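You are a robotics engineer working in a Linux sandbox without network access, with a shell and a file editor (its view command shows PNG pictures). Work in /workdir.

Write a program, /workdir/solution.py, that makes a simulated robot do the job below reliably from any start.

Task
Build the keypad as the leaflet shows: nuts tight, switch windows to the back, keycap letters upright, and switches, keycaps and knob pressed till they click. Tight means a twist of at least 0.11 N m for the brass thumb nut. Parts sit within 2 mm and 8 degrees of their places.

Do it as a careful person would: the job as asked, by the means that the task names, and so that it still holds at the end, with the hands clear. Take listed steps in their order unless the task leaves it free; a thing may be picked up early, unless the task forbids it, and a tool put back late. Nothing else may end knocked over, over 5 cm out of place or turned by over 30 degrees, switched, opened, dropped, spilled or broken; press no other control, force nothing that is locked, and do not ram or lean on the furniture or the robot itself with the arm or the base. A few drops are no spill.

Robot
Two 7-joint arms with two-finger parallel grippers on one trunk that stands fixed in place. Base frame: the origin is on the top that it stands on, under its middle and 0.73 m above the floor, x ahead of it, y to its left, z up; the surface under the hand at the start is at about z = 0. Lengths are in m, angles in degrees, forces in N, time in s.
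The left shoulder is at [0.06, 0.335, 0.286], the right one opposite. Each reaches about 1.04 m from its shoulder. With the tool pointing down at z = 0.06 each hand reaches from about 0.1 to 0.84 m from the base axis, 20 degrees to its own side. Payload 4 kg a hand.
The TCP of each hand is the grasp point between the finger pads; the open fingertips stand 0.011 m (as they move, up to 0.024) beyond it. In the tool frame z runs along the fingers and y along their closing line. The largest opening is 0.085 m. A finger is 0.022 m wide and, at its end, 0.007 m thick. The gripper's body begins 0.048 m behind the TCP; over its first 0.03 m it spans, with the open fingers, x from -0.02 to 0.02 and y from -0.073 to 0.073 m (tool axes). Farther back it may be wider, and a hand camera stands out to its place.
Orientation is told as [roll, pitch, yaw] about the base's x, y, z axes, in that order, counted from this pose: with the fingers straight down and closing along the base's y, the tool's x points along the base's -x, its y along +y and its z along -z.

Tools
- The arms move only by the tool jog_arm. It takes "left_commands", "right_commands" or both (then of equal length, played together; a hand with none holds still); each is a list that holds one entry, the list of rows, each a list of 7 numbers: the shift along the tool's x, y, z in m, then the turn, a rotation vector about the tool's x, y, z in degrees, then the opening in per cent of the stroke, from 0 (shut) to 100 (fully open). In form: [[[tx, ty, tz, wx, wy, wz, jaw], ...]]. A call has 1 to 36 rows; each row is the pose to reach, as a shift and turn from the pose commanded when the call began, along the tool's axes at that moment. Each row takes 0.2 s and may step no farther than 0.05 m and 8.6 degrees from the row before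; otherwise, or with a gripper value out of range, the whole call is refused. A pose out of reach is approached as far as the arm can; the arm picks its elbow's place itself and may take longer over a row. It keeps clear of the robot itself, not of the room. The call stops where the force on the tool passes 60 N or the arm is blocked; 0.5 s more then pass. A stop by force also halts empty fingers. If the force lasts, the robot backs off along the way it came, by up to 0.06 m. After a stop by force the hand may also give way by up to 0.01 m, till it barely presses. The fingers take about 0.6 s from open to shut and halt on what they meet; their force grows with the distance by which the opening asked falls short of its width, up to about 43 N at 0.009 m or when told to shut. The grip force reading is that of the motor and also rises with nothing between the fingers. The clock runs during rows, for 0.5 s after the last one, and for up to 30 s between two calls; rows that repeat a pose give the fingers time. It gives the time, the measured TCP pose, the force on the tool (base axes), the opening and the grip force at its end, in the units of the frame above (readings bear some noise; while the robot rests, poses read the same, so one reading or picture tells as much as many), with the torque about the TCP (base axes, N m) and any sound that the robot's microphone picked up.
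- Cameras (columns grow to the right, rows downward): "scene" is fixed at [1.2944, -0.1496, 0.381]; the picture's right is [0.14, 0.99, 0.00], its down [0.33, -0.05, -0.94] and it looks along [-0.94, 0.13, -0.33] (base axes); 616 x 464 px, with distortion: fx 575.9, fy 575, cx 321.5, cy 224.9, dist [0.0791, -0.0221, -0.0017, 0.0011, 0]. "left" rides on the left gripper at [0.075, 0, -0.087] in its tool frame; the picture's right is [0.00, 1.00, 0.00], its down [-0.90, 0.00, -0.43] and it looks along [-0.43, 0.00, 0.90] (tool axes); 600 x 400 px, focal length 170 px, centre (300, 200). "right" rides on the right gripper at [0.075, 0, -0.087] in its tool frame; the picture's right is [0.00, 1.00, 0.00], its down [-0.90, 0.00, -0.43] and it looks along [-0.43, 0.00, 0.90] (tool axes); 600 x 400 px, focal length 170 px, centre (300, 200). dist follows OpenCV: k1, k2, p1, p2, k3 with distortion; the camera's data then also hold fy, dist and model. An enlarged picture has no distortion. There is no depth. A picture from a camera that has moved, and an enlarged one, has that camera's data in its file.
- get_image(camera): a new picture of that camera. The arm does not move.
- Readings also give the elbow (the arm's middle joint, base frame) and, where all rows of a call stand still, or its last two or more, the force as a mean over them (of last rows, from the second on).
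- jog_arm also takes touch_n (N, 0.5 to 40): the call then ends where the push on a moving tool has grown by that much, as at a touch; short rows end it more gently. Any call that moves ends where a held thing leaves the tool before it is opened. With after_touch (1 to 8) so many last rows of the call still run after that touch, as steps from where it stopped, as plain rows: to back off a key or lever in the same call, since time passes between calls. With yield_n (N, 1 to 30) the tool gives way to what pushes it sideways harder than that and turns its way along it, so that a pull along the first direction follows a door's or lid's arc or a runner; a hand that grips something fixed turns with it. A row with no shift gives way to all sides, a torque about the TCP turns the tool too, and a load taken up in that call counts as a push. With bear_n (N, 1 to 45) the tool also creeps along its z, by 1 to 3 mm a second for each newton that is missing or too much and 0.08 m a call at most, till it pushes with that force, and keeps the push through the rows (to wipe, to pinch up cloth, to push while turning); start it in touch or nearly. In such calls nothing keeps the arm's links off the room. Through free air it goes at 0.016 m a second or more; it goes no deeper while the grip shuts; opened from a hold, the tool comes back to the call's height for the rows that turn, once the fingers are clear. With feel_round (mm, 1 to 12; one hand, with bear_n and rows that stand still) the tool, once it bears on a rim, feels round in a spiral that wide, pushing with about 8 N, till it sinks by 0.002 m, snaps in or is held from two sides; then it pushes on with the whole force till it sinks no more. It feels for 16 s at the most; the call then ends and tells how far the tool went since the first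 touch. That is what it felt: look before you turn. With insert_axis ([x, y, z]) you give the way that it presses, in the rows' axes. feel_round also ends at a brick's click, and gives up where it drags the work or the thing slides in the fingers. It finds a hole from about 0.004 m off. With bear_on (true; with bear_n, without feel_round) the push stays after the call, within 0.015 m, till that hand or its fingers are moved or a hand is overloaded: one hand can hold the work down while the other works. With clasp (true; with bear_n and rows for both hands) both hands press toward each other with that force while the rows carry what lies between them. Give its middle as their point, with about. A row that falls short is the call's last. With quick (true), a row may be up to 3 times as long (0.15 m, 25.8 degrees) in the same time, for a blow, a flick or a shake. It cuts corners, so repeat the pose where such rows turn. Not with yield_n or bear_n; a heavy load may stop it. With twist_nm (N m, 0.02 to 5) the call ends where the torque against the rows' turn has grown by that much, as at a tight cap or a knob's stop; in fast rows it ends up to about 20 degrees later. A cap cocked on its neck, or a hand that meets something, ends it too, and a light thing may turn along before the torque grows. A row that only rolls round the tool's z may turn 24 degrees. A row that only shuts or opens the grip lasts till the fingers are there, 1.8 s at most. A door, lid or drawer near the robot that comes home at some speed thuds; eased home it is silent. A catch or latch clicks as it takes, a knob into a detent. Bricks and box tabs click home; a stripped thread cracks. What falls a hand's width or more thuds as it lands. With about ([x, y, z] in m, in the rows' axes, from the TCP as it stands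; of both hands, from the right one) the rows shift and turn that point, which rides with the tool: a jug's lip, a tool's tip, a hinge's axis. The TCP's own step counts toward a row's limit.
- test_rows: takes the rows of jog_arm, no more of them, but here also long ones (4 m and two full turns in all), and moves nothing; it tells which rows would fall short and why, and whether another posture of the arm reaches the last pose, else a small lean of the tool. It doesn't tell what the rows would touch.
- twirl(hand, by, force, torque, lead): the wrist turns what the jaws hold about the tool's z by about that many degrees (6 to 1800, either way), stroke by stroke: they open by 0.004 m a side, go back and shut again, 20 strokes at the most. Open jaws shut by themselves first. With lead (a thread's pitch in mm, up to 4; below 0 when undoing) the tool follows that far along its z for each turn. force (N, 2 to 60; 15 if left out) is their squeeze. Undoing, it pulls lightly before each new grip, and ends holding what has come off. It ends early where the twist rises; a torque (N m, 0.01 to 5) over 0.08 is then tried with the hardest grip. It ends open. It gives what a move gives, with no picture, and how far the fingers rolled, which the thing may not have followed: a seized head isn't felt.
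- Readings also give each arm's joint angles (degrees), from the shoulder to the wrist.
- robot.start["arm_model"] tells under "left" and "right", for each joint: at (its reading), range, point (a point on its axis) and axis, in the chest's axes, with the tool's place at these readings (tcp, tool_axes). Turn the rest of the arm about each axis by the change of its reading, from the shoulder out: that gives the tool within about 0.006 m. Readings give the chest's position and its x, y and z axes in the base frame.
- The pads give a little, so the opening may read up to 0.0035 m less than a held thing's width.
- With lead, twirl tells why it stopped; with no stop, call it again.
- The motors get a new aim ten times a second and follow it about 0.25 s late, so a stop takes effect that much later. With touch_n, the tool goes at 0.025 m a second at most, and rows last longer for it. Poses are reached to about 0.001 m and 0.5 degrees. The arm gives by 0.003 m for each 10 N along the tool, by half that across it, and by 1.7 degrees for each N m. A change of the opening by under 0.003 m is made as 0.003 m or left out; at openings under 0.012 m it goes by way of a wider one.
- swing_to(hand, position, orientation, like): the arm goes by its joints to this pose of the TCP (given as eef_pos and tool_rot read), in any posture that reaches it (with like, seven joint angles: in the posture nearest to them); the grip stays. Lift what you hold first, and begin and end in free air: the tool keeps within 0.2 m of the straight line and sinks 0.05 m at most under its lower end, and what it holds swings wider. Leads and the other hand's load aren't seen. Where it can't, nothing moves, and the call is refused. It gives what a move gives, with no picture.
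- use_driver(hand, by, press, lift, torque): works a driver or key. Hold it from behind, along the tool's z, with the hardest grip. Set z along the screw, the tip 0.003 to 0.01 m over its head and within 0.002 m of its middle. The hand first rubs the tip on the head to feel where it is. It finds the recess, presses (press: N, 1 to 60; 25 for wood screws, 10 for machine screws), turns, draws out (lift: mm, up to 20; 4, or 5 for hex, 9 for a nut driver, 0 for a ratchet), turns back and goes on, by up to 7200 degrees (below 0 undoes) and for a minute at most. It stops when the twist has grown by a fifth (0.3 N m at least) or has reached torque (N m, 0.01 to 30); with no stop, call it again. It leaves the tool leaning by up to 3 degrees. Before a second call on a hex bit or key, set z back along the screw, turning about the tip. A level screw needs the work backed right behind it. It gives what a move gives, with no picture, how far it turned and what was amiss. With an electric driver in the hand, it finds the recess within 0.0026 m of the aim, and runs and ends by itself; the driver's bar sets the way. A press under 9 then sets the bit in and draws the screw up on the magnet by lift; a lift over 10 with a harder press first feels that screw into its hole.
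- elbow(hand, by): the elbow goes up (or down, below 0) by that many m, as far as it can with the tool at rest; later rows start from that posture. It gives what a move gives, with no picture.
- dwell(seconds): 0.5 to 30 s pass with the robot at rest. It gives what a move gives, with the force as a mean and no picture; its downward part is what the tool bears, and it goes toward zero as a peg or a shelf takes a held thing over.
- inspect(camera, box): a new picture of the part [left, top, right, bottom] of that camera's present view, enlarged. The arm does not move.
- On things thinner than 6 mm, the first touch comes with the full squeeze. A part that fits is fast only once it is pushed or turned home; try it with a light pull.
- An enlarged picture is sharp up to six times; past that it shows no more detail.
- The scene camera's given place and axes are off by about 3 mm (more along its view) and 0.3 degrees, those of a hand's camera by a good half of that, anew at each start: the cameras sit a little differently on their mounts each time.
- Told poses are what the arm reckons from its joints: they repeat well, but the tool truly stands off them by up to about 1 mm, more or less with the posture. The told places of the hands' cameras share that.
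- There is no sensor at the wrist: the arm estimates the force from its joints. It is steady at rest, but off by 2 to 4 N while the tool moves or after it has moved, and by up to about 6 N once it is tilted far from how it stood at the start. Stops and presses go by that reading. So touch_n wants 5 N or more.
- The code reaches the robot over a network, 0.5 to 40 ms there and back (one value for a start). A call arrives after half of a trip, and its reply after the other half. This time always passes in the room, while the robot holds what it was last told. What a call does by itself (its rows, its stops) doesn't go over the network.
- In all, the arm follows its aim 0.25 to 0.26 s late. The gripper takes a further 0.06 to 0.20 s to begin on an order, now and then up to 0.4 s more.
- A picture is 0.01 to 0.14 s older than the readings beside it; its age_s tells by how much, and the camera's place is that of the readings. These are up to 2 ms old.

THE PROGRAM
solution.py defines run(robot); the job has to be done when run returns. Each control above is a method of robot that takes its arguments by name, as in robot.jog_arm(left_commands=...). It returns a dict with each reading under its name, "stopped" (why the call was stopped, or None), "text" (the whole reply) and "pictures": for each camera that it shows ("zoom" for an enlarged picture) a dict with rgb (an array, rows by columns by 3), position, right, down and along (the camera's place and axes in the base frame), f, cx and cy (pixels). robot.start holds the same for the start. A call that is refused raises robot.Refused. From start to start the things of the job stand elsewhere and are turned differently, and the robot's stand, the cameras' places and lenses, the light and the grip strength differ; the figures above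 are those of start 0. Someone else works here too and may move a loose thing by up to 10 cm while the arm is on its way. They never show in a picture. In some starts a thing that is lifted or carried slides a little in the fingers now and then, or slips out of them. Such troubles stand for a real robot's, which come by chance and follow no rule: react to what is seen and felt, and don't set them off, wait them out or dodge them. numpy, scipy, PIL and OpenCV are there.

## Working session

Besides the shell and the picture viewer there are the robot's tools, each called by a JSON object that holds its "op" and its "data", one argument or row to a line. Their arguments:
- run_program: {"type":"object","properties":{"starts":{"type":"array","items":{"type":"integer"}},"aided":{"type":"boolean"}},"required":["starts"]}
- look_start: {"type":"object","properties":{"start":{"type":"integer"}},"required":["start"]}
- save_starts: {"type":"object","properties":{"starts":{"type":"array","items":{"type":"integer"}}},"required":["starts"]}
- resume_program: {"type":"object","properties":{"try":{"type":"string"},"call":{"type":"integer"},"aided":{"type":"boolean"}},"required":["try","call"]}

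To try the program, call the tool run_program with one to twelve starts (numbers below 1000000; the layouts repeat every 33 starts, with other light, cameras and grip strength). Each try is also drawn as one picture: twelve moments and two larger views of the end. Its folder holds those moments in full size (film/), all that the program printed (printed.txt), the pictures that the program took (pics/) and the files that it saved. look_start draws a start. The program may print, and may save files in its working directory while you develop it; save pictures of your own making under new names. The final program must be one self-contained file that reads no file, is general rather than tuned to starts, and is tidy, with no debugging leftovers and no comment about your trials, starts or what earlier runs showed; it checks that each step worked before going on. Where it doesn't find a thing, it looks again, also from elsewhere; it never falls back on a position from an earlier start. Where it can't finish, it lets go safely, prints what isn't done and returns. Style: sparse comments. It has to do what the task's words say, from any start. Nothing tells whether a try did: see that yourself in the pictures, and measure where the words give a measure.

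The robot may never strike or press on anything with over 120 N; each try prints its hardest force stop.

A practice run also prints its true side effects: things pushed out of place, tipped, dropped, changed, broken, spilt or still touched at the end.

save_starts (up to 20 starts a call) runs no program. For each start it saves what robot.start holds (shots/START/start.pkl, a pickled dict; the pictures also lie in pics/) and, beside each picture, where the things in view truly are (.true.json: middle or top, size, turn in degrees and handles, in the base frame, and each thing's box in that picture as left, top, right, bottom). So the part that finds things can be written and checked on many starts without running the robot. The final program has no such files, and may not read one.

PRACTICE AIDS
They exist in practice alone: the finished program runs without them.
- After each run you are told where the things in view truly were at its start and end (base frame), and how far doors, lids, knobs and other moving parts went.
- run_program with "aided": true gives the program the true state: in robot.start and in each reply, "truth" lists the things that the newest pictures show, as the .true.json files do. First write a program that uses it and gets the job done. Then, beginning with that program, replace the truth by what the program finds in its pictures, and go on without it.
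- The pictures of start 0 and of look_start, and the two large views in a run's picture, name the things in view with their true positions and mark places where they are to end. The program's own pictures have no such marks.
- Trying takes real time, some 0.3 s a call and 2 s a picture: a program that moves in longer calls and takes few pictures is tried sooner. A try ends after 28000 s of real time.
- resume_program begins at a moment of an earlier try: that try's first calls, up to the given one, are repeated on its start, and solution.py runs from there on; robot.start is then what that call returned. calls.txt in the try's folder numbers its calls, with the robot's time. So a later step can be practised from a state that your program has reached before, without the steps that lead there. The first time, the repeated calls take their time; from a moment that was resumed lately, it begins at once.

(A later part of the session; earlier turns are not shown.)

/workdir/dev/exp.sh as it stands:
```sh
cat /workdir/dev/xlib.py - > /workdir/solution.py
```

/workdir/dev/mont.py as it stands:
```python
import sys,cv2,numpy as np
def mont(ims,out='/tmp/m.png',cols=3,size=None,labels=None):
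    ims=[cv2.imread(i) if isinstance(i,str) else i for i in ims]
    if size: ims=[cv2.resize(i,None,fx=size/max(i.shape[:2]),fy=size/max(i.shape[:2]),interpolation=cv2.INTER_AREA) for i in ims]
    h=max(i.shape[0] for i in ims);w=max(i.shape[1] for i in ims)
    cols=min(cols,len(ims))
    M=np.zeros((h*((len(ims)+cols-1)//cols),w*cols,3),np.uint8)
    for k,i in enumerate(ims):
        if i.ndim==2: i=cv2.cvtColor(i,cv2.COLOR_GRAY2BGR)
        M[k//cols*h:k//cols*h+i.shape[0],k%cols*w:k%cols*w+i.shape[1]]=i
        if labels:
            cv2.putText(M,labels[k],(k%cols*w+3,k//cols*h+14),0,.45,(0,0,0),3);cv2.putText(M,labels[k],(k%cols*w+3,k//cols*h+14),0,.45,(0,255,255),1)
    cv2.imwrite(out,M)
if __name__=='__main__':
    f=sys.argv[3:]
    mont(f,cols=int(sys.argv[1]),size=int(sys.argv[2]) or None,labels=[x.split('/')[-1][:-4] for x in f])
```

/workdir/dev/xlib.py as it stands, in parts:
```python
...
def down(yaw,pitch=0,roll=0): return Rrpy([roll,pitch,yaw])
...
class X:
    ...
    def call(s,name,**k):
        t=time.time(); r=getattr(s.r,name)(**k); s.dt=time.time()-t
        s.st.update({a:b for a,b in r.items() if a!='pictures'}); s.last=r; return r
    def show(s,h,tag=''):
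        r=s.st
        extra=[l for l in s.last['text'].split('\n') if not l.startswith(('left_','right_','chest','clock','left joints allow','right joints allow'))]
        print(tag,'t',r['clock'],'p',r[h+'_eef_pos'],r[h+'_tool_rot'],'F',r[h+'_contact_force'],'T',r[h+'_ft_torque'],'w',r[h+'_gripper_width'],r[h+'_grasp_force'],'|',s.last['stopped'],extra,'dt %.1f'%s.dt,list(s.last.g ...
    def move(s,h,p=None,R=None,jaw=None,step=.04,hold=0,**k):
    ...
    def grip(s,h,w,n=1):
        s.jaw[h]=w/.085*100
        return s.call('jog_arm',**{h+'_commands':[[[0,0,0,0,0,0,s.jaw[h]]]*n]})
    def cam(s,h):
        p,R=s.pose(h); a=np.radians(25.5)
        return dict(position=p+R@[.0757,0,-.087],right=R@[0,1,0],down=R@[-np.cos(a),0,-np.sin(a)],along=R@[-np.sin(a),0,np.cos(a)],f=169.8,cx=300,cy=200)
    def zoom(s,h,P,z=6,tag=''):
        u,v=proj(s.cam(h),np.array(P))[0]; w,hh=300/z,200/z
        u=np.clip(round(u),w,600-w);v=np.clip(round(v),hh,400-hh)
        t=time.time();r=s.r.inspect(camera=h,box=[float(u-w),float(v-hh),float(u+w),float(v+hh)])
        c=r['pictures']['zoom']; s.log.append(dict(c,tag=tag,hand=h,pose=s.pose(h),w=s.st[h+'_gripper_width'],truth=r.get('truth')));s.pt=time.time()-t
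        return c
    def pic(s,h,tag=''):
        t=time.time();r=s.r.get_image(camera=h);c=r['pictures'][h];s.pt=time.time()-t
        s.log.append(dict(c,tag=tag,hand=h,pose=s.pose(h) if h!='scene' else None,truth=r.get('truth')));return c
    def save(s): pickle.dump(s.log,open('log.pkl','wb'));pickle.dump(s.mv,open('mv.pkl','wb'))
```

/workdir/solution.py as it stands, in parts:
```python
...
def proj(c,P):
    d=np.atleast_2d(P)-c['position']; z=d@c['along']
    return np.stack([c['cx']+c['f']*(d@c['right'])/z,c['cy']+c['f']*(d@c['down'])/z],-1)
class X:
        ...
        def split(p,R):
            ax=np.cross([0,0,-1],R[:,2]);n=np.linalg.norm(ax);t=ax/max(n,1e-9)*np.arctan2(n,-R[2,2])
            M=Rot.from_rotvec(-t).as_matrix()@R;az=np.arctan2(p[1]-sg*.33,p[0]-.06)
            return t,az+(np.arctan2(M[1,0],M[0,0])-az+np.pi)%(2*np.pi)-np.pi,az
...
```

View /tmp/m.png

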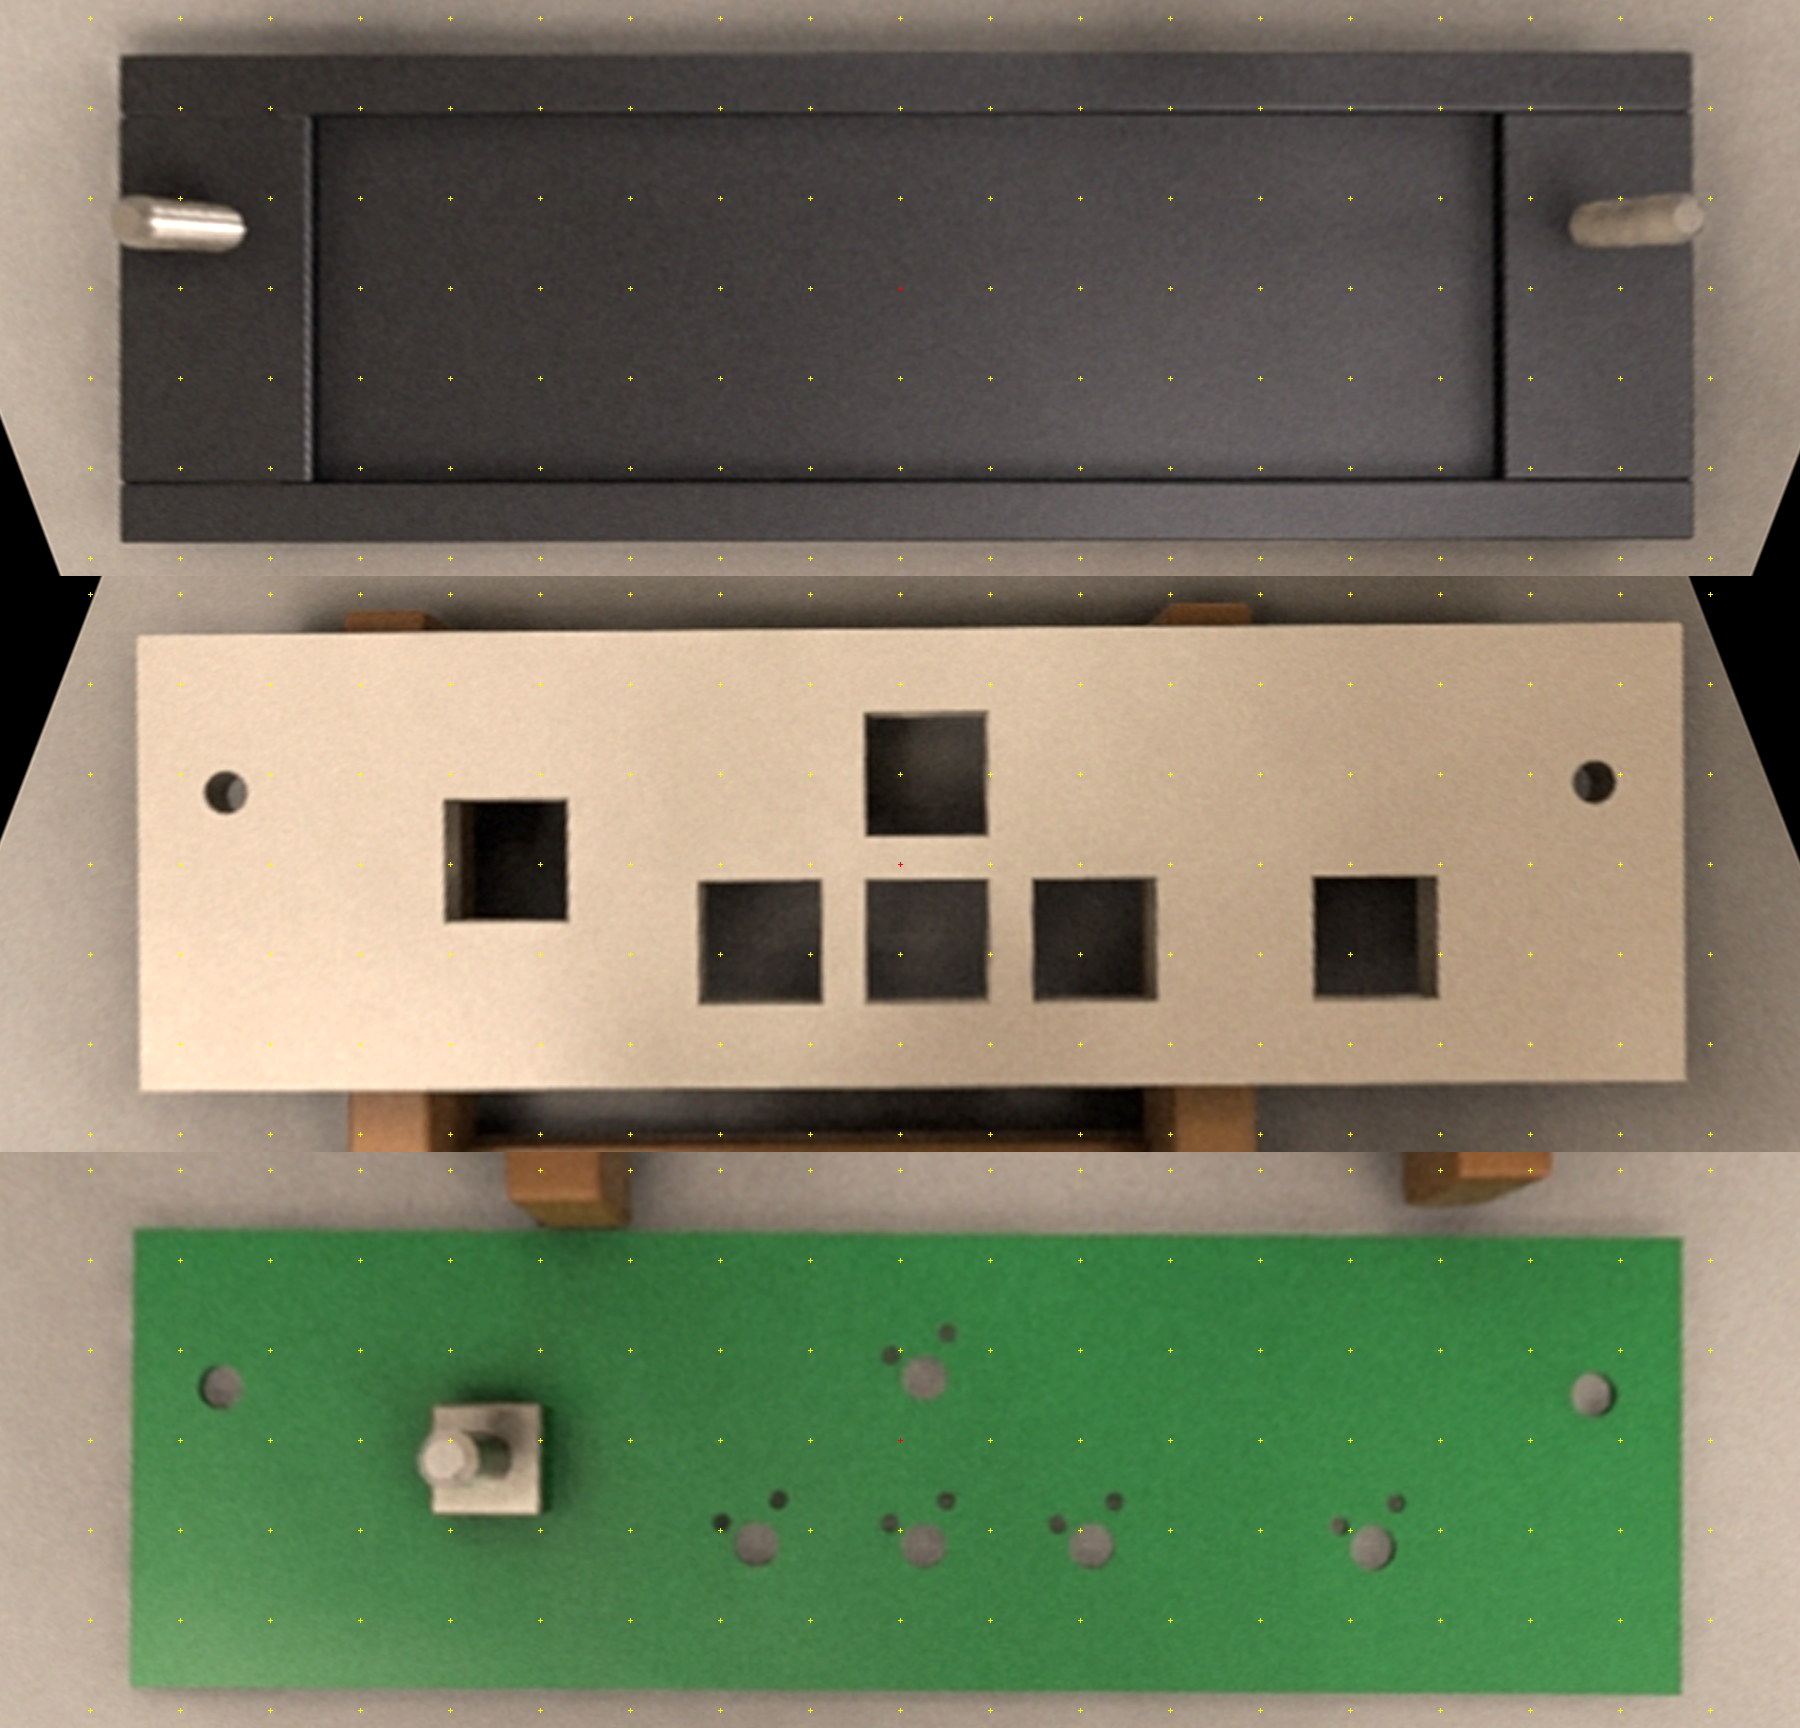

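```bash
mkdir -p /workdir/dev/src && cd /workdir/dev && cat > src/00_head.py <<'E'
"""Builds the keypad: board, plate, two thumb nuts, five switches, five keycaps, knob.

Poses are 4x4 matrices in metres. A part's frame has its origin in the middle of its
underside, x to the keypad's right, y to its back and z up.
"""
import itertools
import re

import cv2
import numpy as np
from scipy.spatial import ConvexHull
from scipy.spatial.transform import Rotation

cv2.setNumThreads(1)

MM = 1e-3
HANDS = ("left", "right")
X, Y, Z = np.eye(3)


class Trouble(Exception):
    """A step did not go as planned."""


# ---------------------------------------------------------------- poses

def pose(p=(0, 0, 0), R=None):
    T = np.eye(4)
    T[:3, 3] = p
    if R is not None:
        T[:3, :3] = R
    return T


def shift(x=0.0, y=0.0, z=0.0):
    return pose((x, y, z))


def rot(vector):
    return cv2.Rodrigues(np.asarray(vector, float))[0]


def turn(axis, degrees):
    return pose(R=rot(np.asarray(axis) * np.radians(degrees)))


def rotvec(R):
    return Rotation.from_matrix(R[:3, :3]).as_rotvec()


def inv(T):
    return pose(-T[:3, :3].T @ T[:3, 3], T[:3, :3].T)


def apply(T, points):
    return np.asarray(points) @ T[:3, :3].T + T[:3, 3]


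def norm(v):
    return np.sqrt(np.sum(np.square(v), axis=-1))


def unit(v):
    return v / np.maximum(norm(v), 1e-12)[..., None]


def wrap(degrees, period=360):
    return (degrees + period / 2) % period - period / 2


def angle(a, b):
    return np.degrees(np.arccos(np.clip(np.dot(a, b), -1, 1)))


def apart(A, B):
    return norm(A[:3, 3] - B[:3, 3]), np.degrees(norm(rotvec(inv(A) @ B)))


def heading(T):
    return np.degrees(np.arctan2(T[1, 0], T[0, 0]))


def flat(x, y, z, yaw):
    return shift(x, y, z) @ turn(Z, yaw)


def swing(a, b):
    """Rotation vector of the shortest turn from direction a to direction b."""
    axis = np.cross(a, b)
    if norm(axis) < 1e-9:
        axis = np.cross(a, Y if abs(a[1]) < 0.9 else X)
    return unit(axis) * np.radians(angle(a, b))


def nudged(T, step, pivot):
    """T shifted by step[:3] and turned by step[3:] about its own point pivot."""
    R = rot(step[3:]) @ T[:3, :3]
    return pose(apply(T, pivot) + step[:3] - R @ pivot, R)
E
cat > src/20_fit.py <<'E'
# ---------------------------------------------------------------- pictures

HUES = {"red": (-32, 12), "yellow": (30, 68), "brass": (22, 62), "wood": (12, 38), "orange": (10, 36),
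        "green": (105, 172), "blue": (195, 236), "purple": (248, 300)}


class View:
    """A picture with the camera's pose (x right, y down, z along)."""

    def __init__(self, picture, mount, white, tool=None, opening=None):
        axes = np.stack([picture[k] for k in ("right", "down", "along")], 1)
        self.told = pose(picture["position"], Rotation.from_matrix(axes).as_matrix())
        self.place = self.told @ mount
        self.f = picture["f"]
        self.centre = np.array([picture["cx"], picture["cy"]]) - 0.5
        self.rgb = cv2.GaussianBlur(np.float32(picture["rgb"]), (0, 0), 0.7) / np.float32(white)
        self.size = np.array(self.rgb.shape[1::-1])
        self.grey = self.rgb.mean(2)
        self.hue, saturation, value = cv2.split(cv2.cvtColor(self.rgb, cv2.COLOR_RGB2HSV))
        self.saturation = saturation * value / (value + 8)
        self.maps = {}
        self.free = np.ones(self.grey.shape, np.uint8)
        self.tool = tool
        if tool is not None:
            for corners in hand_outline(opening):
                self.cover(apply(tool, corners))

    def project(self, points):
        q = (np.asarray(points) - self.place[:3, 3]) @ self.place[:3, :3]
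        return self.centre + self.f * q[..., :2] / np.maximum(q[..., 2:], 1e-3)

    def ray(self, pixels):
        q = (np.asarray(pixels, float) - self.centre) / self.f
        return unit(np.concatenate([q, np.ones_like(q[..., :1])], -1) @ self.place[:3, :3].T)

    def on_level(self, pixels, z):
        ray = self.ray(pixels)
        return self.place[:3, 3] + ray * (z - self.place[2, 3]) / np.minimum(ray[..., 2:], -1e-3)

    def fill(self, image, points, value):
        hull = cv2.convexHull(np.int32(np.clip(self.project(points), -4000, 4000) * 16))
        cv2.fillConvexPoly(image, hull, value, shift=4)

    def cover(self, points):
        self.fill(self.free, points, 0)

    def sample(self, image, pixels):
        pixels = np.float32(pixels)
        grid = pixels.reshape(-1, pixels.shape[-2], 2)
        return cv2.remap(image, grid, None, cv2.INTER_LINEAR).reshape(pixels.shape[:-1] + image.shape[2:])

    def shows(self, pixels):
        return self.sample(self.free, pixels) > 0

    def likeness(self, paint):
        """Per pixel, a measure that is higher on that paint than beside it."""
        if paint not in self.maps:
            if paint in HUES:
                low, high = HUES[paint]
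                inside = (high - low) / 2 - np.abs(wrap(self.hue - (low + high) / 2))
                self.maps[paint] = np.clip(inside / 8 + 0.5, 0, 1) * np.clip((self.saturation - 0.1) / 0.3, 0, 1)
            else:
                self.maps[paint] = np.log(self.grey + 8) * (2.5 if paint == "light" else -1.5)
        return self.maps[paint]


# ---------------------------------------------------------------- fitting shapes to pictures

def outline(shape, T, view, screens=()):
    """Samples of the shape's edges at which the picture should change its paint."""
    eye = apply(inv(T), view.place[:3, 3])
    sight = unit(eye - shape.at)
    hidden_seam = shape.seam & (np.sum(shape.beyond * sight, 1) > 0)
    index = np.flatnonzero((np.sum(shape.facing * sight, 1) > 0) & ~hidden_seam)
    if len(index):
        index = index[view.shows(view.project(apply(T, shape.at[index])))]
    if not len(index):
        return index, np.zeros((0, 2)), np.zeros(0, int)
    at, sight = shape.at[index], sight[index]
    across = unit(np.cross(shape.along[index], sight))
    across *= np.sign(np.sum(across * shape.outward[index], 1))[:, None]
    reach = norm(eye - at)
    inner, _ = shape.cast(eye, at - 0.02 * MM * shape.outward[index])
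    outer, paint = shape.cast(eye, at + across * (2.5 * reach / view.f)[:, None])
    paint[shape.hole[index]] = -1
    keep = (inner > reach - 0.1 * MM) & (paint != shape.paint[index])
    keep &= shape.hole[index] | (outer > reach - 1.5 * MM)
    for other, S in screens:
        to_other = inv(S) @ T
        for side in (-2, 2):
            aim = at + across * (side * reach / view.f)[:, None]
            keep &= other.cast(apply(to_other, eye), apply(to_other, aim))[0] > reach - 1.5 * MM
    pixels = view.project(apply(T, at))
    tangent = unit(view.project(apply(T, at + 0.1 * MM * shape.along[index])) - pixels)
    normal = tangent[:, ::-1] * [1, -1]
    normal *= np.sign(np.sum(normal * (view.project(apply(T, at + 0.1 * MM * across)) - pixels), 1))[:, None]
    return index[keep], normal[keep], paint[keep]


def match_edges(shape, T, view, span, screens=()):
    """For each visible edge sample: its index, image normal, the edge found and its strength."""
    index, normal, beside = outline(shape, T, view, screens)
    if not len(index):
        return index, normal, normal, np.zeros(0)
    pixels = view.project(apply(T, shape.at[index]))
    steps = np.arange(-span - 2, span + 3)
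    line = pixels[:, None] + steps[None, :, None] * normal[:, None]
    lines = [line + k * (normal[:, ::-1] * [1, -1])[:, None] for k in (-1.2, 0, 1.2)]

    def profile(image, rows=slice(None)):
        return sum(view.sample(image, each[rows]) for each in lines) / 3

    rgb = profile(view.rgb)
    slope = norm(rgb[:, 2:] - rgb[:, :-2])
    level = rgb[:, 2:-2].mean(2) + 15
    score = np.minimum(slope[:, 1:-1] / level / 0.08, 1)
    own = shape.paint[index]
    cue = np.where((beside >= 0) & (beside < own), beside, own)
    for paint in np.unique(cue):
        rows = cue == paint
        if PAINTS[paint] == "metal":
            score[rows] = np.tanh(slope[rows, 1:-1] / level[rows] / 0.15)
        elif PAINTS[paint] == "shade":
            score[rows] = 0
        else:
            like = profile(view.likeness(PAINTS[paint]), rows)
            drop = (like[:, :-4] - like[:, 4:]) * np.where(own[rows] == paint, 1, -1)[:, None]
            score[rows] *= np.tanh(np.maximum(drop, 0) / 0.5)
    free = view.shows(line)
    score *= (slope[:, 1:-1] >= slope[:, :-2]) & (slope[:, 1:-1] > slope[:, 2:]) & free[:, :-4] & free[:, 4:]
    best = np.argmax(score * np.exp(-0.7 * (steps[2:-2] / span) ** 2), 1)
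    rows = np.arange(len(index))
    a, b, c = (slope[rows, best + k] for k in range(3))
    offset = best - span + np.clip(0.5 * (c - a) / np.maximum(2 * b - a - c, 1e-6), -0.5, 0.5)
    keep = (cue != PAINTS.index("shade")) & free[:, span] & free[:, span + 4]
    return index[keep], normal[keep], (pixels + offset[:, None] * normal)[keep], score[rows, best][keep]


def edge_terms(shape, T, view, match):
    """Residuals in pixels, their gradients by each point's position, and the points."""
    index, normal, found, _ = match
    points = apply(T, shape.at[index])
    pixels = view.project(points)
    depth = (points - view.place[:3, 3]) @ view.place[:3, 2]
    gradient = np.column_stack([normal * view.f, -np.sum(normal * (pixels - view.centre), 1)]) / depth[:, None]
    return np.sum((pixels - found) * normal, 1), gradient @ view.place[:3, :3].T, points


def fit(shape, guess, views, spread, reach=3 * MM, axes=np.eye(3), screens=(), start=None):
    """Refines a pose on the pictures' edges; gives it with the share of edges that agree.

    spread is how far the guess may be off along and about the given axes (mm, degrees).
    """
    frame = np.kron(np.eye(2), axes.T) / np.r_[np.array(spread[:3]) * MM, np.radians(spread[3:])][:, None]
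    T = guess if start is None else start
    scales = [view.f / norm(view.place[:3, 3] - apply(T, shape.middle)) for view in views]
    for share in (1, 0.7, 0.4, 0.2, 0, 0):
        spans = [int(np.clip(reach * share * scale, 3, 40)) for scale in scales]
        matches = [match_edges(shape, T, view, span, screens) for view, span in zip(views, spans)]
        for sharp in (0.5, 0.25, 0.15):
            middle = apply(T, shape.middle)
            H = frame.T @ frame
            g = H @ np.r_[middle - apply(guess, shape.middle), rotvec(T @ inv(guess))]
            for view, match, span in zip(views, matches, spans):
                residual, gradient, points = edge_terms(shape, T, view, match)
                J = np.hstack([gradient, np.cross(points - middle, gradient)])
                weight = match[3] / (1 + (residual / (span * sharp)) ** 2) ** 2 / span
                H = H + J.T @ (J * weight[:, None])
                g = g + J.T @ (weight * residual)
            T = nudged(T, -np.linalg.solve(H, g), shape.middle)
    agree = [(np.abs(edge_terms(shape, T, view, match)[0]) < 1.5) & (match[3] > 0.2)
             for view, match in zip(views, matches)]
    agree = np.concatenate(agree)
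    return T, agree.sum() / max(len(agree), 25)
E
cat > src/10_shape.py <<'E'
# ---------------------------------------------------------------- shapes

# Where two paints meet, the earlier one is the cue for the edge.
PAINTS = ["red", "yellow", "green", "blue", "purple", "brass", "orange", "wood", "dark", "light", "metal", "shade"]


def oblong(width, depth, z, x=0.0, y=0.0, corner=0.0):
    a, b = width / 2, depth / 2
    half = [(a, -b), (a, b)]
    if corner:
        half = [(a - corner, -b), (a, corner - b), (a, b - corner), (a - corner, b)]
    return np.array([(x + s * u, y + s * v, z) for s in (1, -1) for u, v in half]) * MM


def circle(diameter, z, x=0.0, y=0.0, sides=20):
    a = np.arange(sides) * 2 * np.pi / sides
    radius = diameter / 2 / np.cos(np.pi / sides) ** 0.5
    return np.column_stack([x + radius * np.cos(a), y + radius * np.sin(a), np.full(sides, z)]) * MM


class Shape:
    """A rigid thing as convex solids, with samples along the edges of their faces."""

    def __init__(self, step):
        self.step = step * MM
        self.samples, self.solids, self.planes, self.plane_paints = [], [], [], []

    def edge(self, a, b, facing, paint, beyond=None, hole=False):
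        along = unit(b - a)
        count = max(1, round(norm(b - a) / self.step))
        for u in (np.arange(count) + 0.5) / count:
            self.samples.append((a + u * (b - a), along, facing, np.cross(along, facing),
                                 facing if beyond is None else beyond, beyond is not None, hole, PAINTS.index(paint)))

    def loft(self, paint, *rings, top=None):
        n, points = len(rings[0]), np.vstack(rings)
        faces = [[k + i, k + (i + 1) % n, k + n + (i + 1) % n, k + n + i]
                 for k in range(0, len(points) - n, n) for i in range(n)]
        faces += [list(range(n))[::-1], list(range(len(points) - n, len(points)))]
        paints = [paint] * (len(faces) - 1) + [top or paint]
        normals = [unit(np.cross(points[f[1]] - points[f[0]], points[f[2]] - points[f[1]])) for f in faces]
        owner = {(a, b): k for k, f in enumerate(faces) for a, b in zip(f, f[1:] + f[:1])}
        for (a, b), k in owner.items():
            other = owner[b, a]
            self.edge(points[a], points[b], normals[k], paints[k], normals[other] if paints[other] == paints[k] else None)
        self.solids.append((points, paint))
        self.planes.append(np.array([[*normal, normal @ points[f[0]]] for normal, f in zip(normals, faces)]))
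        self.plane_paints.append(np.array([PAINTS.index(p) for p in paints]))

    def box(self, paint, width, depth, low, high, x=0.0, y=0.0, top=None):
        self.loft(paint, oblong(width, depth, low, x, y), oblong(width, depth, high, x, y), top=top)

    def opening(self, paint, ring, facing=Z):
        ring = ring[::-1] if facing[2] > 0 else ring
        for a, b in zip(ring, np.roll(ring, -1, 0)):
            self.edge(a, b, facing, paint, hole=True)

    def done(self):
        (self.at, self.along, self.facing, self.outward, self.beyond,
         self.seam, self.hole, self.paint) = (np.array(column) for column in zip(*self.samples))
        corners = np.vstack([points for points, _ in self.solids])
        self.corners = corners[ConvexHull(corners).vertices]
        self.middle = (corners.min(0) + corners.max(0)) / 2
        self.half = np.ptp(corners, axis=0) / 2
        return self

    def cast(self, eye, aims):
        """Distance to, and paint of, the first face on each ray; inf and -1 for a miss."""
        rays = unit(aims - eye)
        distance, paint = np.full(len(rays), np.inf), np.full(len(rays), -1)
        for planes, paints in zip(self.planes, self.plane_paints):
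            rate = rays @ planes[:, :3].T
            rate[rate == 0] = 1e-12
            t = (planes[:, 3] - planes[:, :3] @ eye) / rate
            entries = np.where(rate < 0, t, -np.inf)
            entry = entries.max(1)
            hit = (entry < np.where(rate > 0, t, np.inf).min(1)) & (entry < distance) & (entry > 0)
            distance[hit], paint[hit] = entry[hit], paints[entries.argmax(1)[hit]]
        return distance, paint


def fingertip(opening):
    """How far the fingertips stand beyond the TCP."""
    return np.sqrt(0.05715 ** 2 - (opening / 2 - 0.0055) ** 2) - 0.0326


def hand_outline(opening):
    """Convex pieces that cover the gripper in its own camera's picture (tool frame)."""
    tip, inner = fingertip(opening), opening / 2 - 0.9 * MM
    sections = [[(0.0115, inner, inner + 0.008, tip + 0.4 * MM), (0.0115, inner, inner + 0.016, tip - 0.006),
                 (0.0115, inner, inner + 0.016, tip - 0.039)],
                [(0.02, inner, inner + 0.03, tip - 0.038), (0.02, 0.003, 0.07, -0.066)]]
    pieces = [np.array([(sx * x, side * y, z) for x, *ys, z in section for y in ys for sx in (1, -1)])
              for section in sections for side in (1, -1)]
    return pieces + [np.vstack([oblong(44, 60, -48), oblong(74, 80, -80)])]
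E
cat > build.sh <<'E'
#!/bin/bash
# build.sh [extra.py ...]: concatenates src/*.py (+ extras) into solution.py and dev/lib.py
cd /workdir/dev
python3 - "$@" <<'P'
import glob,sys
s='\n\n\n'.join(open(f).read().strip('\n') for f in sorted(glob.glob('src/*.py')))+'\n'
open('lib.py','w').write(s)
for f in sys.argv[1:]: s+='\n\n'+open(f).read()
compile(s,'s','exec')
open('../solution.py','w').write(s)
P
E
chmod +x build.sh; ./build.sh
cat > ba.py <<'E'
from lib import *
from mont import mont
import pickle
np.set_printoptions(precision=2,suppress=True,linewidth=200)
def white_of(c):
    a=np.median(c['rgb'][20:200,150:450].reshape(-1,3),0);return a/a.mean()
def mkview(c,white,mount=np.eye(4)):
    return View(c,mount,white,pose(*c['pose']),c.get('w',.085))
def draw(view,items,span=3,crop=None,k=3):
    im=cv2.resize(np.uint8(np.clip(view.rgb[...,::-1]*1.4,0,255)),None,fx=k,fy=k,interpolation=cv2.INTER_CUBIC)
    fr=cv2.resize(view.free,None,fx=k,fy=k);cv2.drawContours(im,cv2.findContours(1-fr,cv2.RETR_LIST,cv2.CHAIN_APPROX_NONE)[0],-1,(255,128,0))
    A=[]
    for shape,T in items:
        m=match_edges(shape,T,view,span);A.append(view.project(apply(T,shape.corners)))
        if not len(m[0]): continue
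        px=view.project(apply(T,shape.at[m[0]]));r=edge_terms(shape,T,view,m)[0]
        for p,e,s in zip(px,r,m[3]): cv2.circle(im,tuple(np.int32(np.round((p+.5)*k-.5))),1,(255,255,0) if abs(e)<1.5 and s>.2 else (255,0,255),-1)
    if crop:
        A=np.vstack(A);c=np.int32(np.clip((A.min(0)+A.max(0))/2,crop,view.size-crop)*k);im=im[c[1]-crop*k:c[1]+crop*k,c[0]-crop*k:c[0]+crop*k]
    return im
def ba(objs,P,free,mount,spans=(12,8,5,3,3,3),slack=.15,fixmount=False,zs=.3):
    """objs: dicts make,T,views,spread; per-view shift nuisance"""
    V=[v for o in objs for v in o['views']]
    for v in V: v.d=getattr(v,'d',np.zeros(3))
    for o in objs: o.setdefault('T0',o['T'])
    n=6+len(free)+6*len(objs)+3*len(V);P0=dict(P)
    for span in spans:
        for v in V: v.place=shift(*v.d)@v.told@mount
        for o in objs:
            o['s']=o['make'](P);o['m']=[match_edges(o['s'],o['T'],v,span) for v in o['views']];o['D']=[]
            for k in free:
                s2=o['make']({**P,k:P[k]+1e-4}) if k in o['make'].keys else o['s']
                o['D'].append((s2.at-o['s'].at)/1e-4)
            o['D']=np.array(o['D']).reshape(len(free),len(o['s'].at),3)
        for sharp in (.5,.3,.2):
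            H=np.zeros((n,n));g=np.zeros(n);vi=6+len(free)+6*len(objs);R=[]
            H[:6,:6]+=np.diag([1/.003**2]*3+[1/np.radians(.3)**2]*3)*(1e9 if fixmount else 1)
            for j,k in enumerate(free): H[6+j,6+j]+=1;g[6+j]+=P[k]-P0[k]
            for oi,o in enumerate(objs):
                a=6+len(free)+6*oi;s=o['s'];mid=apply(o['T'],s.middle);sp=o.get('spread',[9,9,zs,.1,.1,9])
                W=1/np.r_[np.array(sp[:3])*MM,np.radians(sp[3:])]**2
                H[a:a+6,a:a+6]+=np.diag(W);g[a:a+6]+=W*np.r_[mid-apply(o['T0'],s.middle),rotvec(o['T']@inv(o['T0']))]
                for v,m in zip(o['views'],o['m']):
                    v.place=shift(*v.d)@v.told@mount
                    r,gr,pts=edge_terms(s,o['T'],v,m);J=np.zeros((len(r),n));C=v.place[:3,:3]
                    J[:,:3]=-gr@C;J[:,3:6]=-np.cross(pts-v.place[:3,3],gr)@C
                    J[:,6:6+len(free)]=np.einsum('kni,ni->nk',o['D'][:,m[0]]@o['T'][:3,:3].T,gr)
                    J[:,a:a+3]=gr;J[:,a+3:a+6]=np.cross(pts-mid,gr);J[:,vi:vi+3]=-gr
                    w=m[3]/(1+(r/(span*sharp))**2)**2/span*3
                    H+=J.T@(J*w[:,None]);g+=J.T@(w*r);v.res=(np.median(abs(r)),np.mean(abs(r)<1.5))
                    H[vi:vi+3,vi:vi+3]+=np.eye(3)/(slack*MM)**2;g[vi:vi+3]+=v.d/(slack*MM)**2;vi+=3
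            d=-np.linalg.solve(H,g);mount=mount@pose(d[:3],rot(d[3:6]))
            for j,k in enumerate(free): P[k]+=d[6+j]
            for oi,o in enumerate(objs):
                a=6+len(free)+6*oi;o['T']=nudged(o['T'],d[a:a+6],o['s'].middle);o['s'].at=o['s'].at+np.einsum('k,kni->ni',d[6:6+len(free)],o['D'])
            for i,v in enumerate(V): v.d=v.d+d[n-3*len(V)+3*i:][:3]
    sd=np.sqrt(np.diag(np.linalg.inv(H)))
    for v in V: v.place=shift(*v.d)@v.told@mount
    print('mount',mount[:3,3]/MM,np.degrees(rotvec(mount)),'+-',sd[:3]/MM,np.degrees(sd[3:6]))
    print(' '.join(f'{k}={P[k]:.2f}({sd[6+j]:.2f})' for j,k in enumerate(free)))
    return mount
def keys(*k):
    def f(fn): fn.keys=k[0].split();return fn
    return f
E
cat > g1.py <<'E'
from ba import *
P=dict(bh=14,sh=31,sd=5,st=3,sc=2,sx=78,sy=8,hd=5,kw=14.1,k0=2,kp=19.05,k4=53,ky=9.525,ex=-46,ew=14.1,pt=5,ct=1.6,cd=5,pd=5,eb=12,eh=8,ed=6,et=20,
 z0=3,z1=8,z2=8.8,z3=14.2,z4=18,wl=13.8,wf=15.6,wu=14.5,wt=13,ww=8,w0=3,w1=6.8,wz=14.4,wy=12.8,cl=4,cw=1.2,rh=16)
@keys('bh sh sd st sc sx sy')
def base(P):
    s=Shape(3.1);s.box('dark',180,56,0,P['bh'])
    s.step=1.3*MM
    for x in (-1,1): s.loft('light',*[circle(d,z,x*P['sx'],P['sy'],12) for d,z in ((P['sd'],P['bh']),(P['sd'],P['sh']-P['sc']),(P['st'],P['sh']))])
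    return s.done()
def K(P): return [(P['k0']+i*P['kp'],-P['ky']) for i in (-1,0,1)]+[(P['k0'],P['ky']),(P['k4'],-P['ky'])]
@keys('sx sy hd kw k0 kp k4 ky ex ew pt')
def plate(P):
    s=Shape(3.1);s.box('shade',176,52,0,P['pt'],top='light')
    for x,y in K(P): s.opening('light',oblong(P['kw'],P['kw'],P['pt'],x,y))
    s.opening('light',oblong(P['ew'],P['ew'],P['pt'],P['ex'],0))
    for x in (-1,1): s.opening('light',circle(P['hd'],P['pt'],x*P['sx'],P['sy'],12))
    return s.done()
@keys('sx sy cd pd k0 kp k4 ky ex ct eb eh ed et')
def board(P):
    s=Shape(3.1);s.box('green',176,52,0,P['ct'])
    for x,y in K(P): s.opening('green',circle(P['pd'],P['ct'],x,y,10))
    for x in (-1,1): s.opening('green',circle(P['cd'],P['ct'],x*P['sx'],P['sy'],12))
    s.box('metal',P['eb'],P['eb'],P['ct'],P['eh'],P['ex']);s.loft('metal',*[circle(d,z,P['ex'],0,12) for d,z in ((P['ed'],P['eh']),(P['ed'],P['et']-1),(4,P['et']))])
    return s.done()
@keys('z0 z1 z2 z3 z4 wl wf wu wt ww w0 w1 wz wy cl cw')
def switch(P,c='green'):
    s=Shape(1.13);s.box(c,P['wl'],P['wl'],P['z0'],P['z1']);s.box(c,P['wf'],P['wf'],P['z1'],P['z2'])
    s.loft(c,oblong(P['wu'],P['wu'],P['z2']),oblong(P['wt'],P['wt'],P['z3']))
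    s.box('light',P['ww'],P['w1']-P['w0'],P['wy'],P['wz'],0,(P['w0']+P['w1'])/2)
    s.box('dark',P['cl'],P['cw'],P['z3'],P['z4']);s.box('dark',P['cw'],P['cl'],P['z3'],P['z4'])
    return s.done()
if __name__=='__main__':
  L=pickle.load(open('geo2.pkl','rb'));W=white_of(L[0]);print(W)
  T={t['name']:t for c in L for t in (c['truth'] or [])}
  objs=[];mount=shift(0,0,-.0025)
  for name,mk in (('green key switch',switch),('keypad base',base),('switch plate',plate),('keypad circuit board',board)):
    t=T[name];objs.append(dict(make=mk,T=flat(*t['centre'][:2],t['foot_top_z'][0],t['yaw']),views=[mkview(c,W) for c in L if c['tag']==name]))
  mount=ba(objs[2:],P,[],mount,spans=(20,12,8,5))
  mount=ba(objs,P,['bh'],mount,spans=(20,12,8,5))
  mount=ba(objs,P,[k for k in P if k not in('pt','rh')],mount,spans=(8,5,3,3,3))
  for o in objs:
    print(o['T'][:3,3]/MM,heading(o['T']))
    for v in o['views'][:10]: print('  ',v.d/MM,np.array(v.res),round(heading(v.tool)))
  mont([draw(o['views'][i],[(o['s'],o['T'])],crop=100) for o in objs[:1] for i in (0,2,9)]+[draw(objs[j]['views'][i],[(objs[j]['s'],objs[j]['T'])],k=1) for j,i in ((1,10),(2,6),(3,4))])
  pickle.dump((P,mount,W),open('g1.pkl','wb'))
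E
time python3 g1.py
```

```text
[1.11 0.99 0.9 ]
mount [ 0.15  2.45 -2.31] [-0.18 -0.14  0.1 ] +- [0.1  0.14 0.2 ] [0.04 0.04 0.03]

mount [ 0.24  2.4  -2.32] [-0.17 -0.17  0.1 ] +- [0.08 0.1  0.14] [0.03 0.03 0.03]
bh=12.87(0.11)
mount [ 0.23  2.12 -1.68] [-0.16 -0.17  0.1 ] +- [0.07 0.1  0.16] [0.03 0.02 0.02]
bh=10.89(0.16) sh=28.94(0.45) sd=5.07(0.02) st=1.88(0.79) sc=1.85(0.44) sx=78.00(0.02) sy=8.01(0.02) hd=4.93(0.06) kw=14.14(0.02) k0=1.99(0.03) kp=19.05(0.02) k4=52.95(0.03) ky=9.51(0.01) ex=-45.95(0.04) ew=14.10(0.05) ct=1.42(0.11) cd=5.11(0.06) pd=5.14(0.03) eb=11.58(0.10) eh=7.16(0.24) ed=5.90(0.23) et=19.88(0.28) z0=2.62(0.44) z1=7.23(0.29) z2=8.04(0.31) z3=13.52(0.30) z4=17.64(0.28) wl=12.16(0.37) wf=15.61(0.03) wu=14.27(0.21) wt=12.71(0.13) ww=8.13(0.04) w0=3.13(0.08) w1=6.88(0.02) wz=13.82(0.29) wy=11.01(0.29) cl=4.04(0.03) cw=1.26(0.02)
[316.06  26.95  -0.48] 61.92178599797109
   [0.24 0.04 0.12] [0.16 0.97] 152
   [ 0.29  0.12 -0.01] [0.15 1.  ] 152
   [0.05 0.08 0.08] [0.22 0.96] -163
   [-0.08 -0.14  0.01] [0.12 1.  ] -163
   [-0.12 -0.06  0.01] [0.17 0.93] -158
   [-0.12  0.06 -0.03] [0.2  0.95] -158
   [-0.12  0.07  0.  ] [0.22 0.92] -158
   [-0.12 -0.01 -0.01] [0.23 0.92] -158
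   [ 0.09  0.01 -0.06] [0.45 0.77] 62
   [-0.09 -0.16  0.01] [0.15 1.  ] 62
[238.86 149.04   1.65] 164.9625177855851
   [-0.2   0.1  -0.01] [0.12 0.95] 75
   [-0.17  0.34  0.05] [0.21 0.93] 75
   [-0.16  0.04 -0.03] [0.23 0.89] -15
   [ 0.01 -0.11 -0.06] [0.15 0.92] -15
   [-0.06 -0.02  0.03] [0.32 0.89] -105
   [-0.12  0.22 -0.04] [0.19 0.96] -105
   [-0.04  0.15 -0.02] [0.23 0.85] 165
   [-0.02  0.06 -0.01] [0.2 1. ] 165
   [-0.14  0.19  0.12] [0.2  0.95] 165
   [0.26 0.2  0.05] [0.16 1.  ] 165
[427.59 337.74  15.4 ] -80.76788812556183
   [-0.01 -0.03 -0.07] [0.19 1.  ] -81
   [-0.02  0.12 -0.1 ] [0.21 1.  ] -81
   [-0.11  0.13  0.04] [0.13 1.  ] 9
   [ 0.18 -0.11  0.07] [0.17 1.  ] 9
   [-0.13  0.02  0.1 ] [0.11 1.  ] 9
   [ 0.11 -0.02  0.02] [0.19 1.  ] 9
   [-0.05 -0.    0.04] [0.11 1.  ] 9
   [-0.01 -0.01  0.05] [0.23 0.98] 9
   [-0.05  0.03  0.09] [0.11 1.  ] 9
   [-0.09 -0.06  0.14] [0.18 1.  ] 9
[283.34 341.08  -0.54] -82.46323762821876
   [-0.15  0.04  0.06] [0.14 0.93] -172
   [ 0.04 -0.02 -0.  ] [0.1  0.97] -172
   [ 0.04 -0.04  0.02] [0.12 0.94] -82
   [-0.14  0.16  0.05] [0.13 0.97] -82
   [0.03 0.25 0.09] [0.15 0.92] -172
   [ 0.07  0.04 -0.07] [0.14 0.97] -172
   [ 0.08 -0.    0.07] [0.14 0.9 ] -172
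   [-0.03 -0.07 -0.17] [0.16 0.94] -172
   [ 0.16 -0.21  0.03] [0.12 0.96] -172
   [-0.1  -0.15  0.05] [0.13 1.  ] -172
real	0m9.920s
user	0m11.673s
sys	0m0.538s
```

View /tmp/m.png

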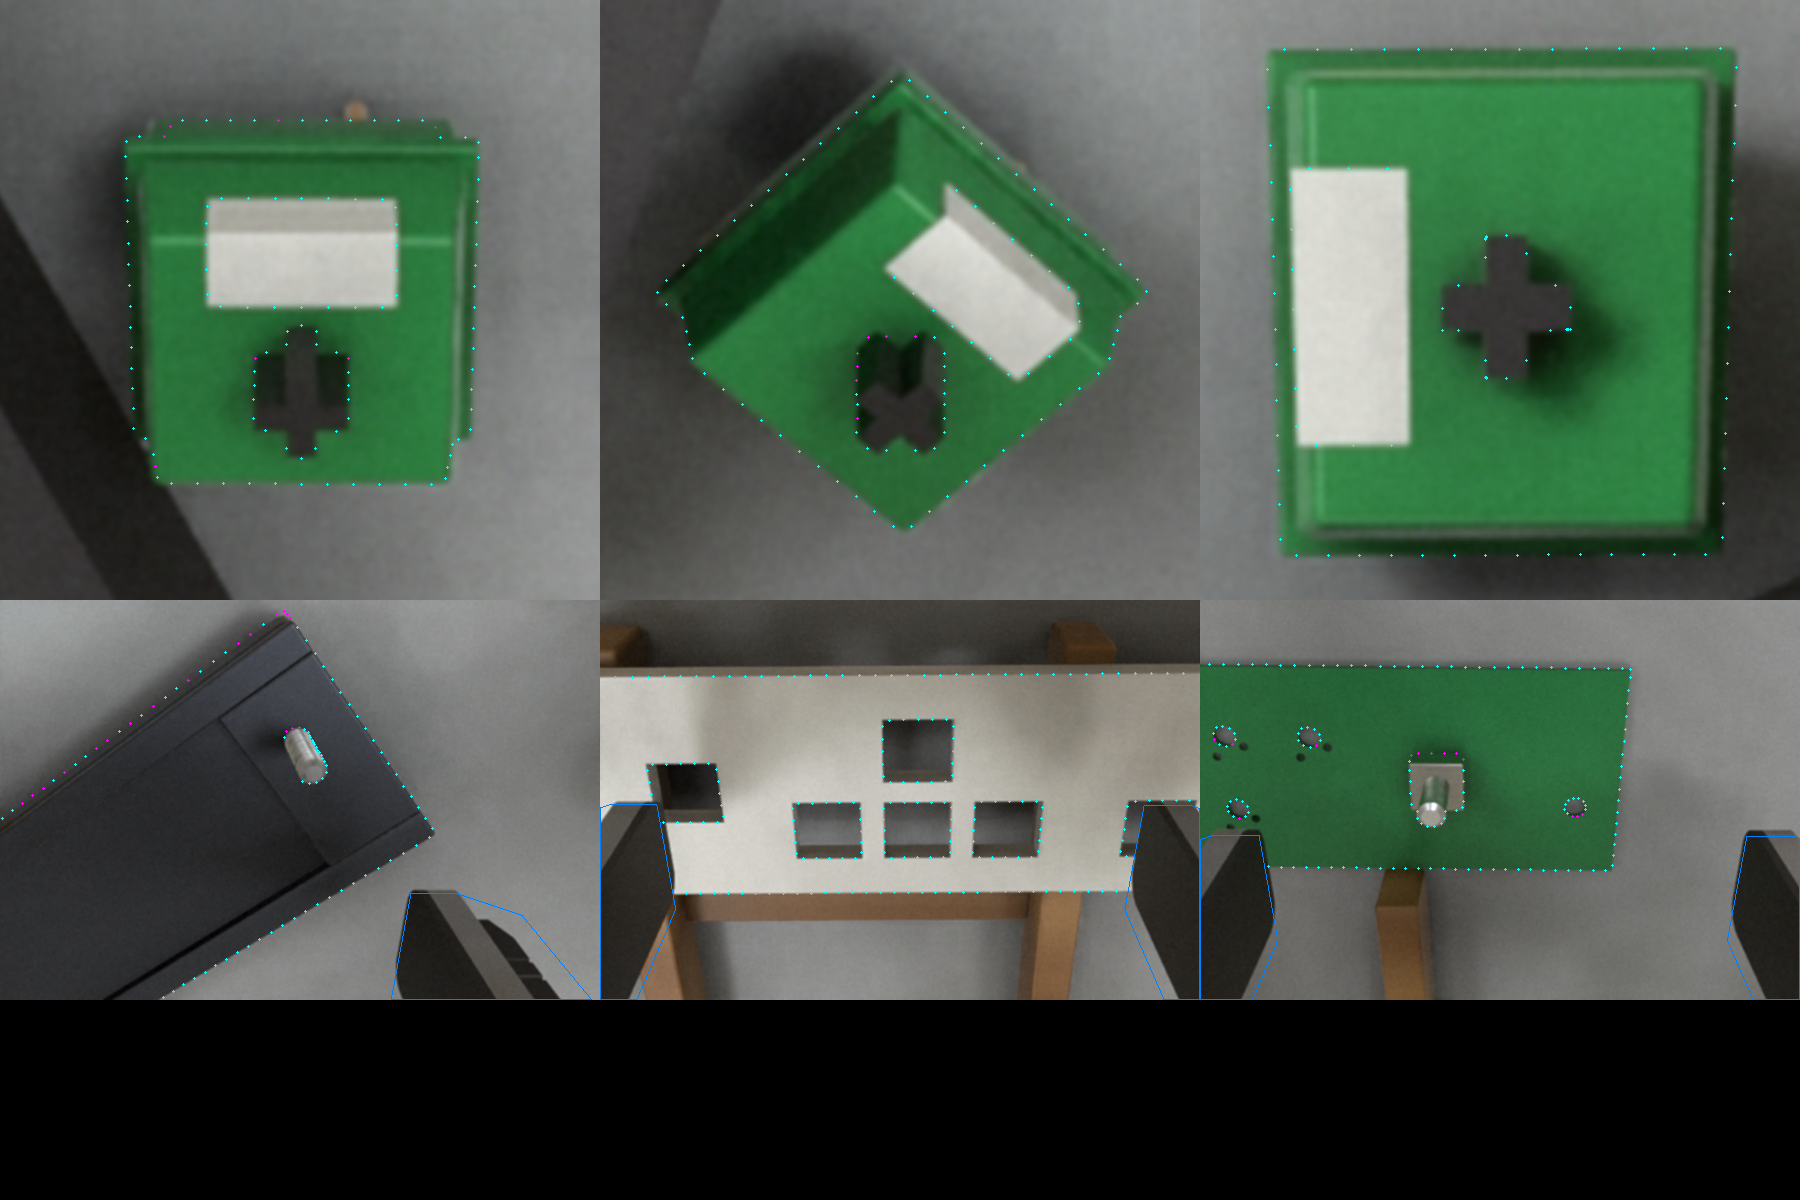

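```bash
cd /workdir && bash dev/exp.sh <<'E'
def run(robot):
    x=X(robot);h='left'
    def find(name):
        x.pic(h,'full');return [t for t in x.log[-1]['truth'] if t['name']==name][0]
    T={t['name']:t for t in robot.start['truth']}
    x.move('right',[.3,-.3,.25],down(90))
    x.move('right',[.3,-.07,.14],down(90,-80),hold=2)
    zc=x.cam('right')['position'][2]
    def other(P,z,tag):
        x.zoom('right',P,z,tag);x.log[-1]['other']=x.pose(h);x.log[-1]['ow']=x.st['left_gripper_width']
    other([.31,.12,.01],6,'base')
    for name,zg in (('purple key switch',.0325),('volume knob',.030)):
        c=np.array(T[name]['centre'])
        if 'knob' in name:
            break
        x.move(h,[c[0],c[1],.06],down(90),jaw=40)
        t=find(name);c=np.array(t['centre']);y0=t['yaw']%90+90;print(t)
        if t['tilt']:
            t=find('yellow key switch');c=np.array(t['centre']);y0=t['yaw']%90;print(t)
        x.move(h,[c[0],c[1],.06],down(y0))
        x.move(h,[c[0],c[1],zg],down(y0),step=.01,hold=1)
        x.zoom(h,c,6,'pre')
        x.grip(h,0,2);x.show(h,'grip')
        x.zoom(h,c,6,'grip')
        x.move(h,[c[0],c[1]+.02,.1])
        x.move(h,[.3,.06,zc+.025],down(180),hold=2)
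        other([.3,.06,zc],6,name)
        p,R=x.pose(h);x.zoom(h,p+R[:,2]*.022,6,'held')
        x.move(h,[.3,.06,zc+.025],down(180,0,70),hold=2)
        p,R=x.pose(h);other(p+R[:,2]*.025,6,name)
        x.move(h,[.3,.06,zc+.025],down(270),hold=2)
        other([.3,.06,zc],6,name)
    # fine positioning
    x.move(h,[.35,.2,.1],down(180),hold=2)
    def e(tag):
        p,R=x.pose(h);print(tag,np.round((p-[.35,.2,.1])*1000,1),np.round((x.cmd[h][0]-[.35,.2,.1])*1000,1),x.st[h+'_tool_rot'])
    e('arr');x.call('dwell',seconds=1);e('dw');x.call('dwell',seconds=3);e('dw')
    for k in range(5):
        x.move(h,x.cmd[h][0]+[.35,.2,.1]-x.pose(h)[0]);e('fix')
    for d in [(.3,0,0)]*3+[(-.3,0,0)]*3+[(0,0,-2)]*4+[(0,0,2)]*2:
        x.move(h,x.cmd[h][0]+np.array(d)/1000);e(d)
    x.move(h,[.3,.33,.3],down(180))
    x.move('right',[.3,-.2,.2],down(90))
    x.move('right',[.03,.25,.25],down(90)) if 0 else 0
    x.move('right',[.25,-.12,.16],down(140,-35),hold=2);other([0,0,.1],2,'post')
    x.move('right',[.3,-.33,.3],down(180))
    x.move(h,[.3,.1,.2],down(180));x.move(h,[.25,0,.16],down(180,-50),hold=2);x.zoom(h,[0,0,.1],2,'post')
    x.save()
E
```

```text
(no output)
```

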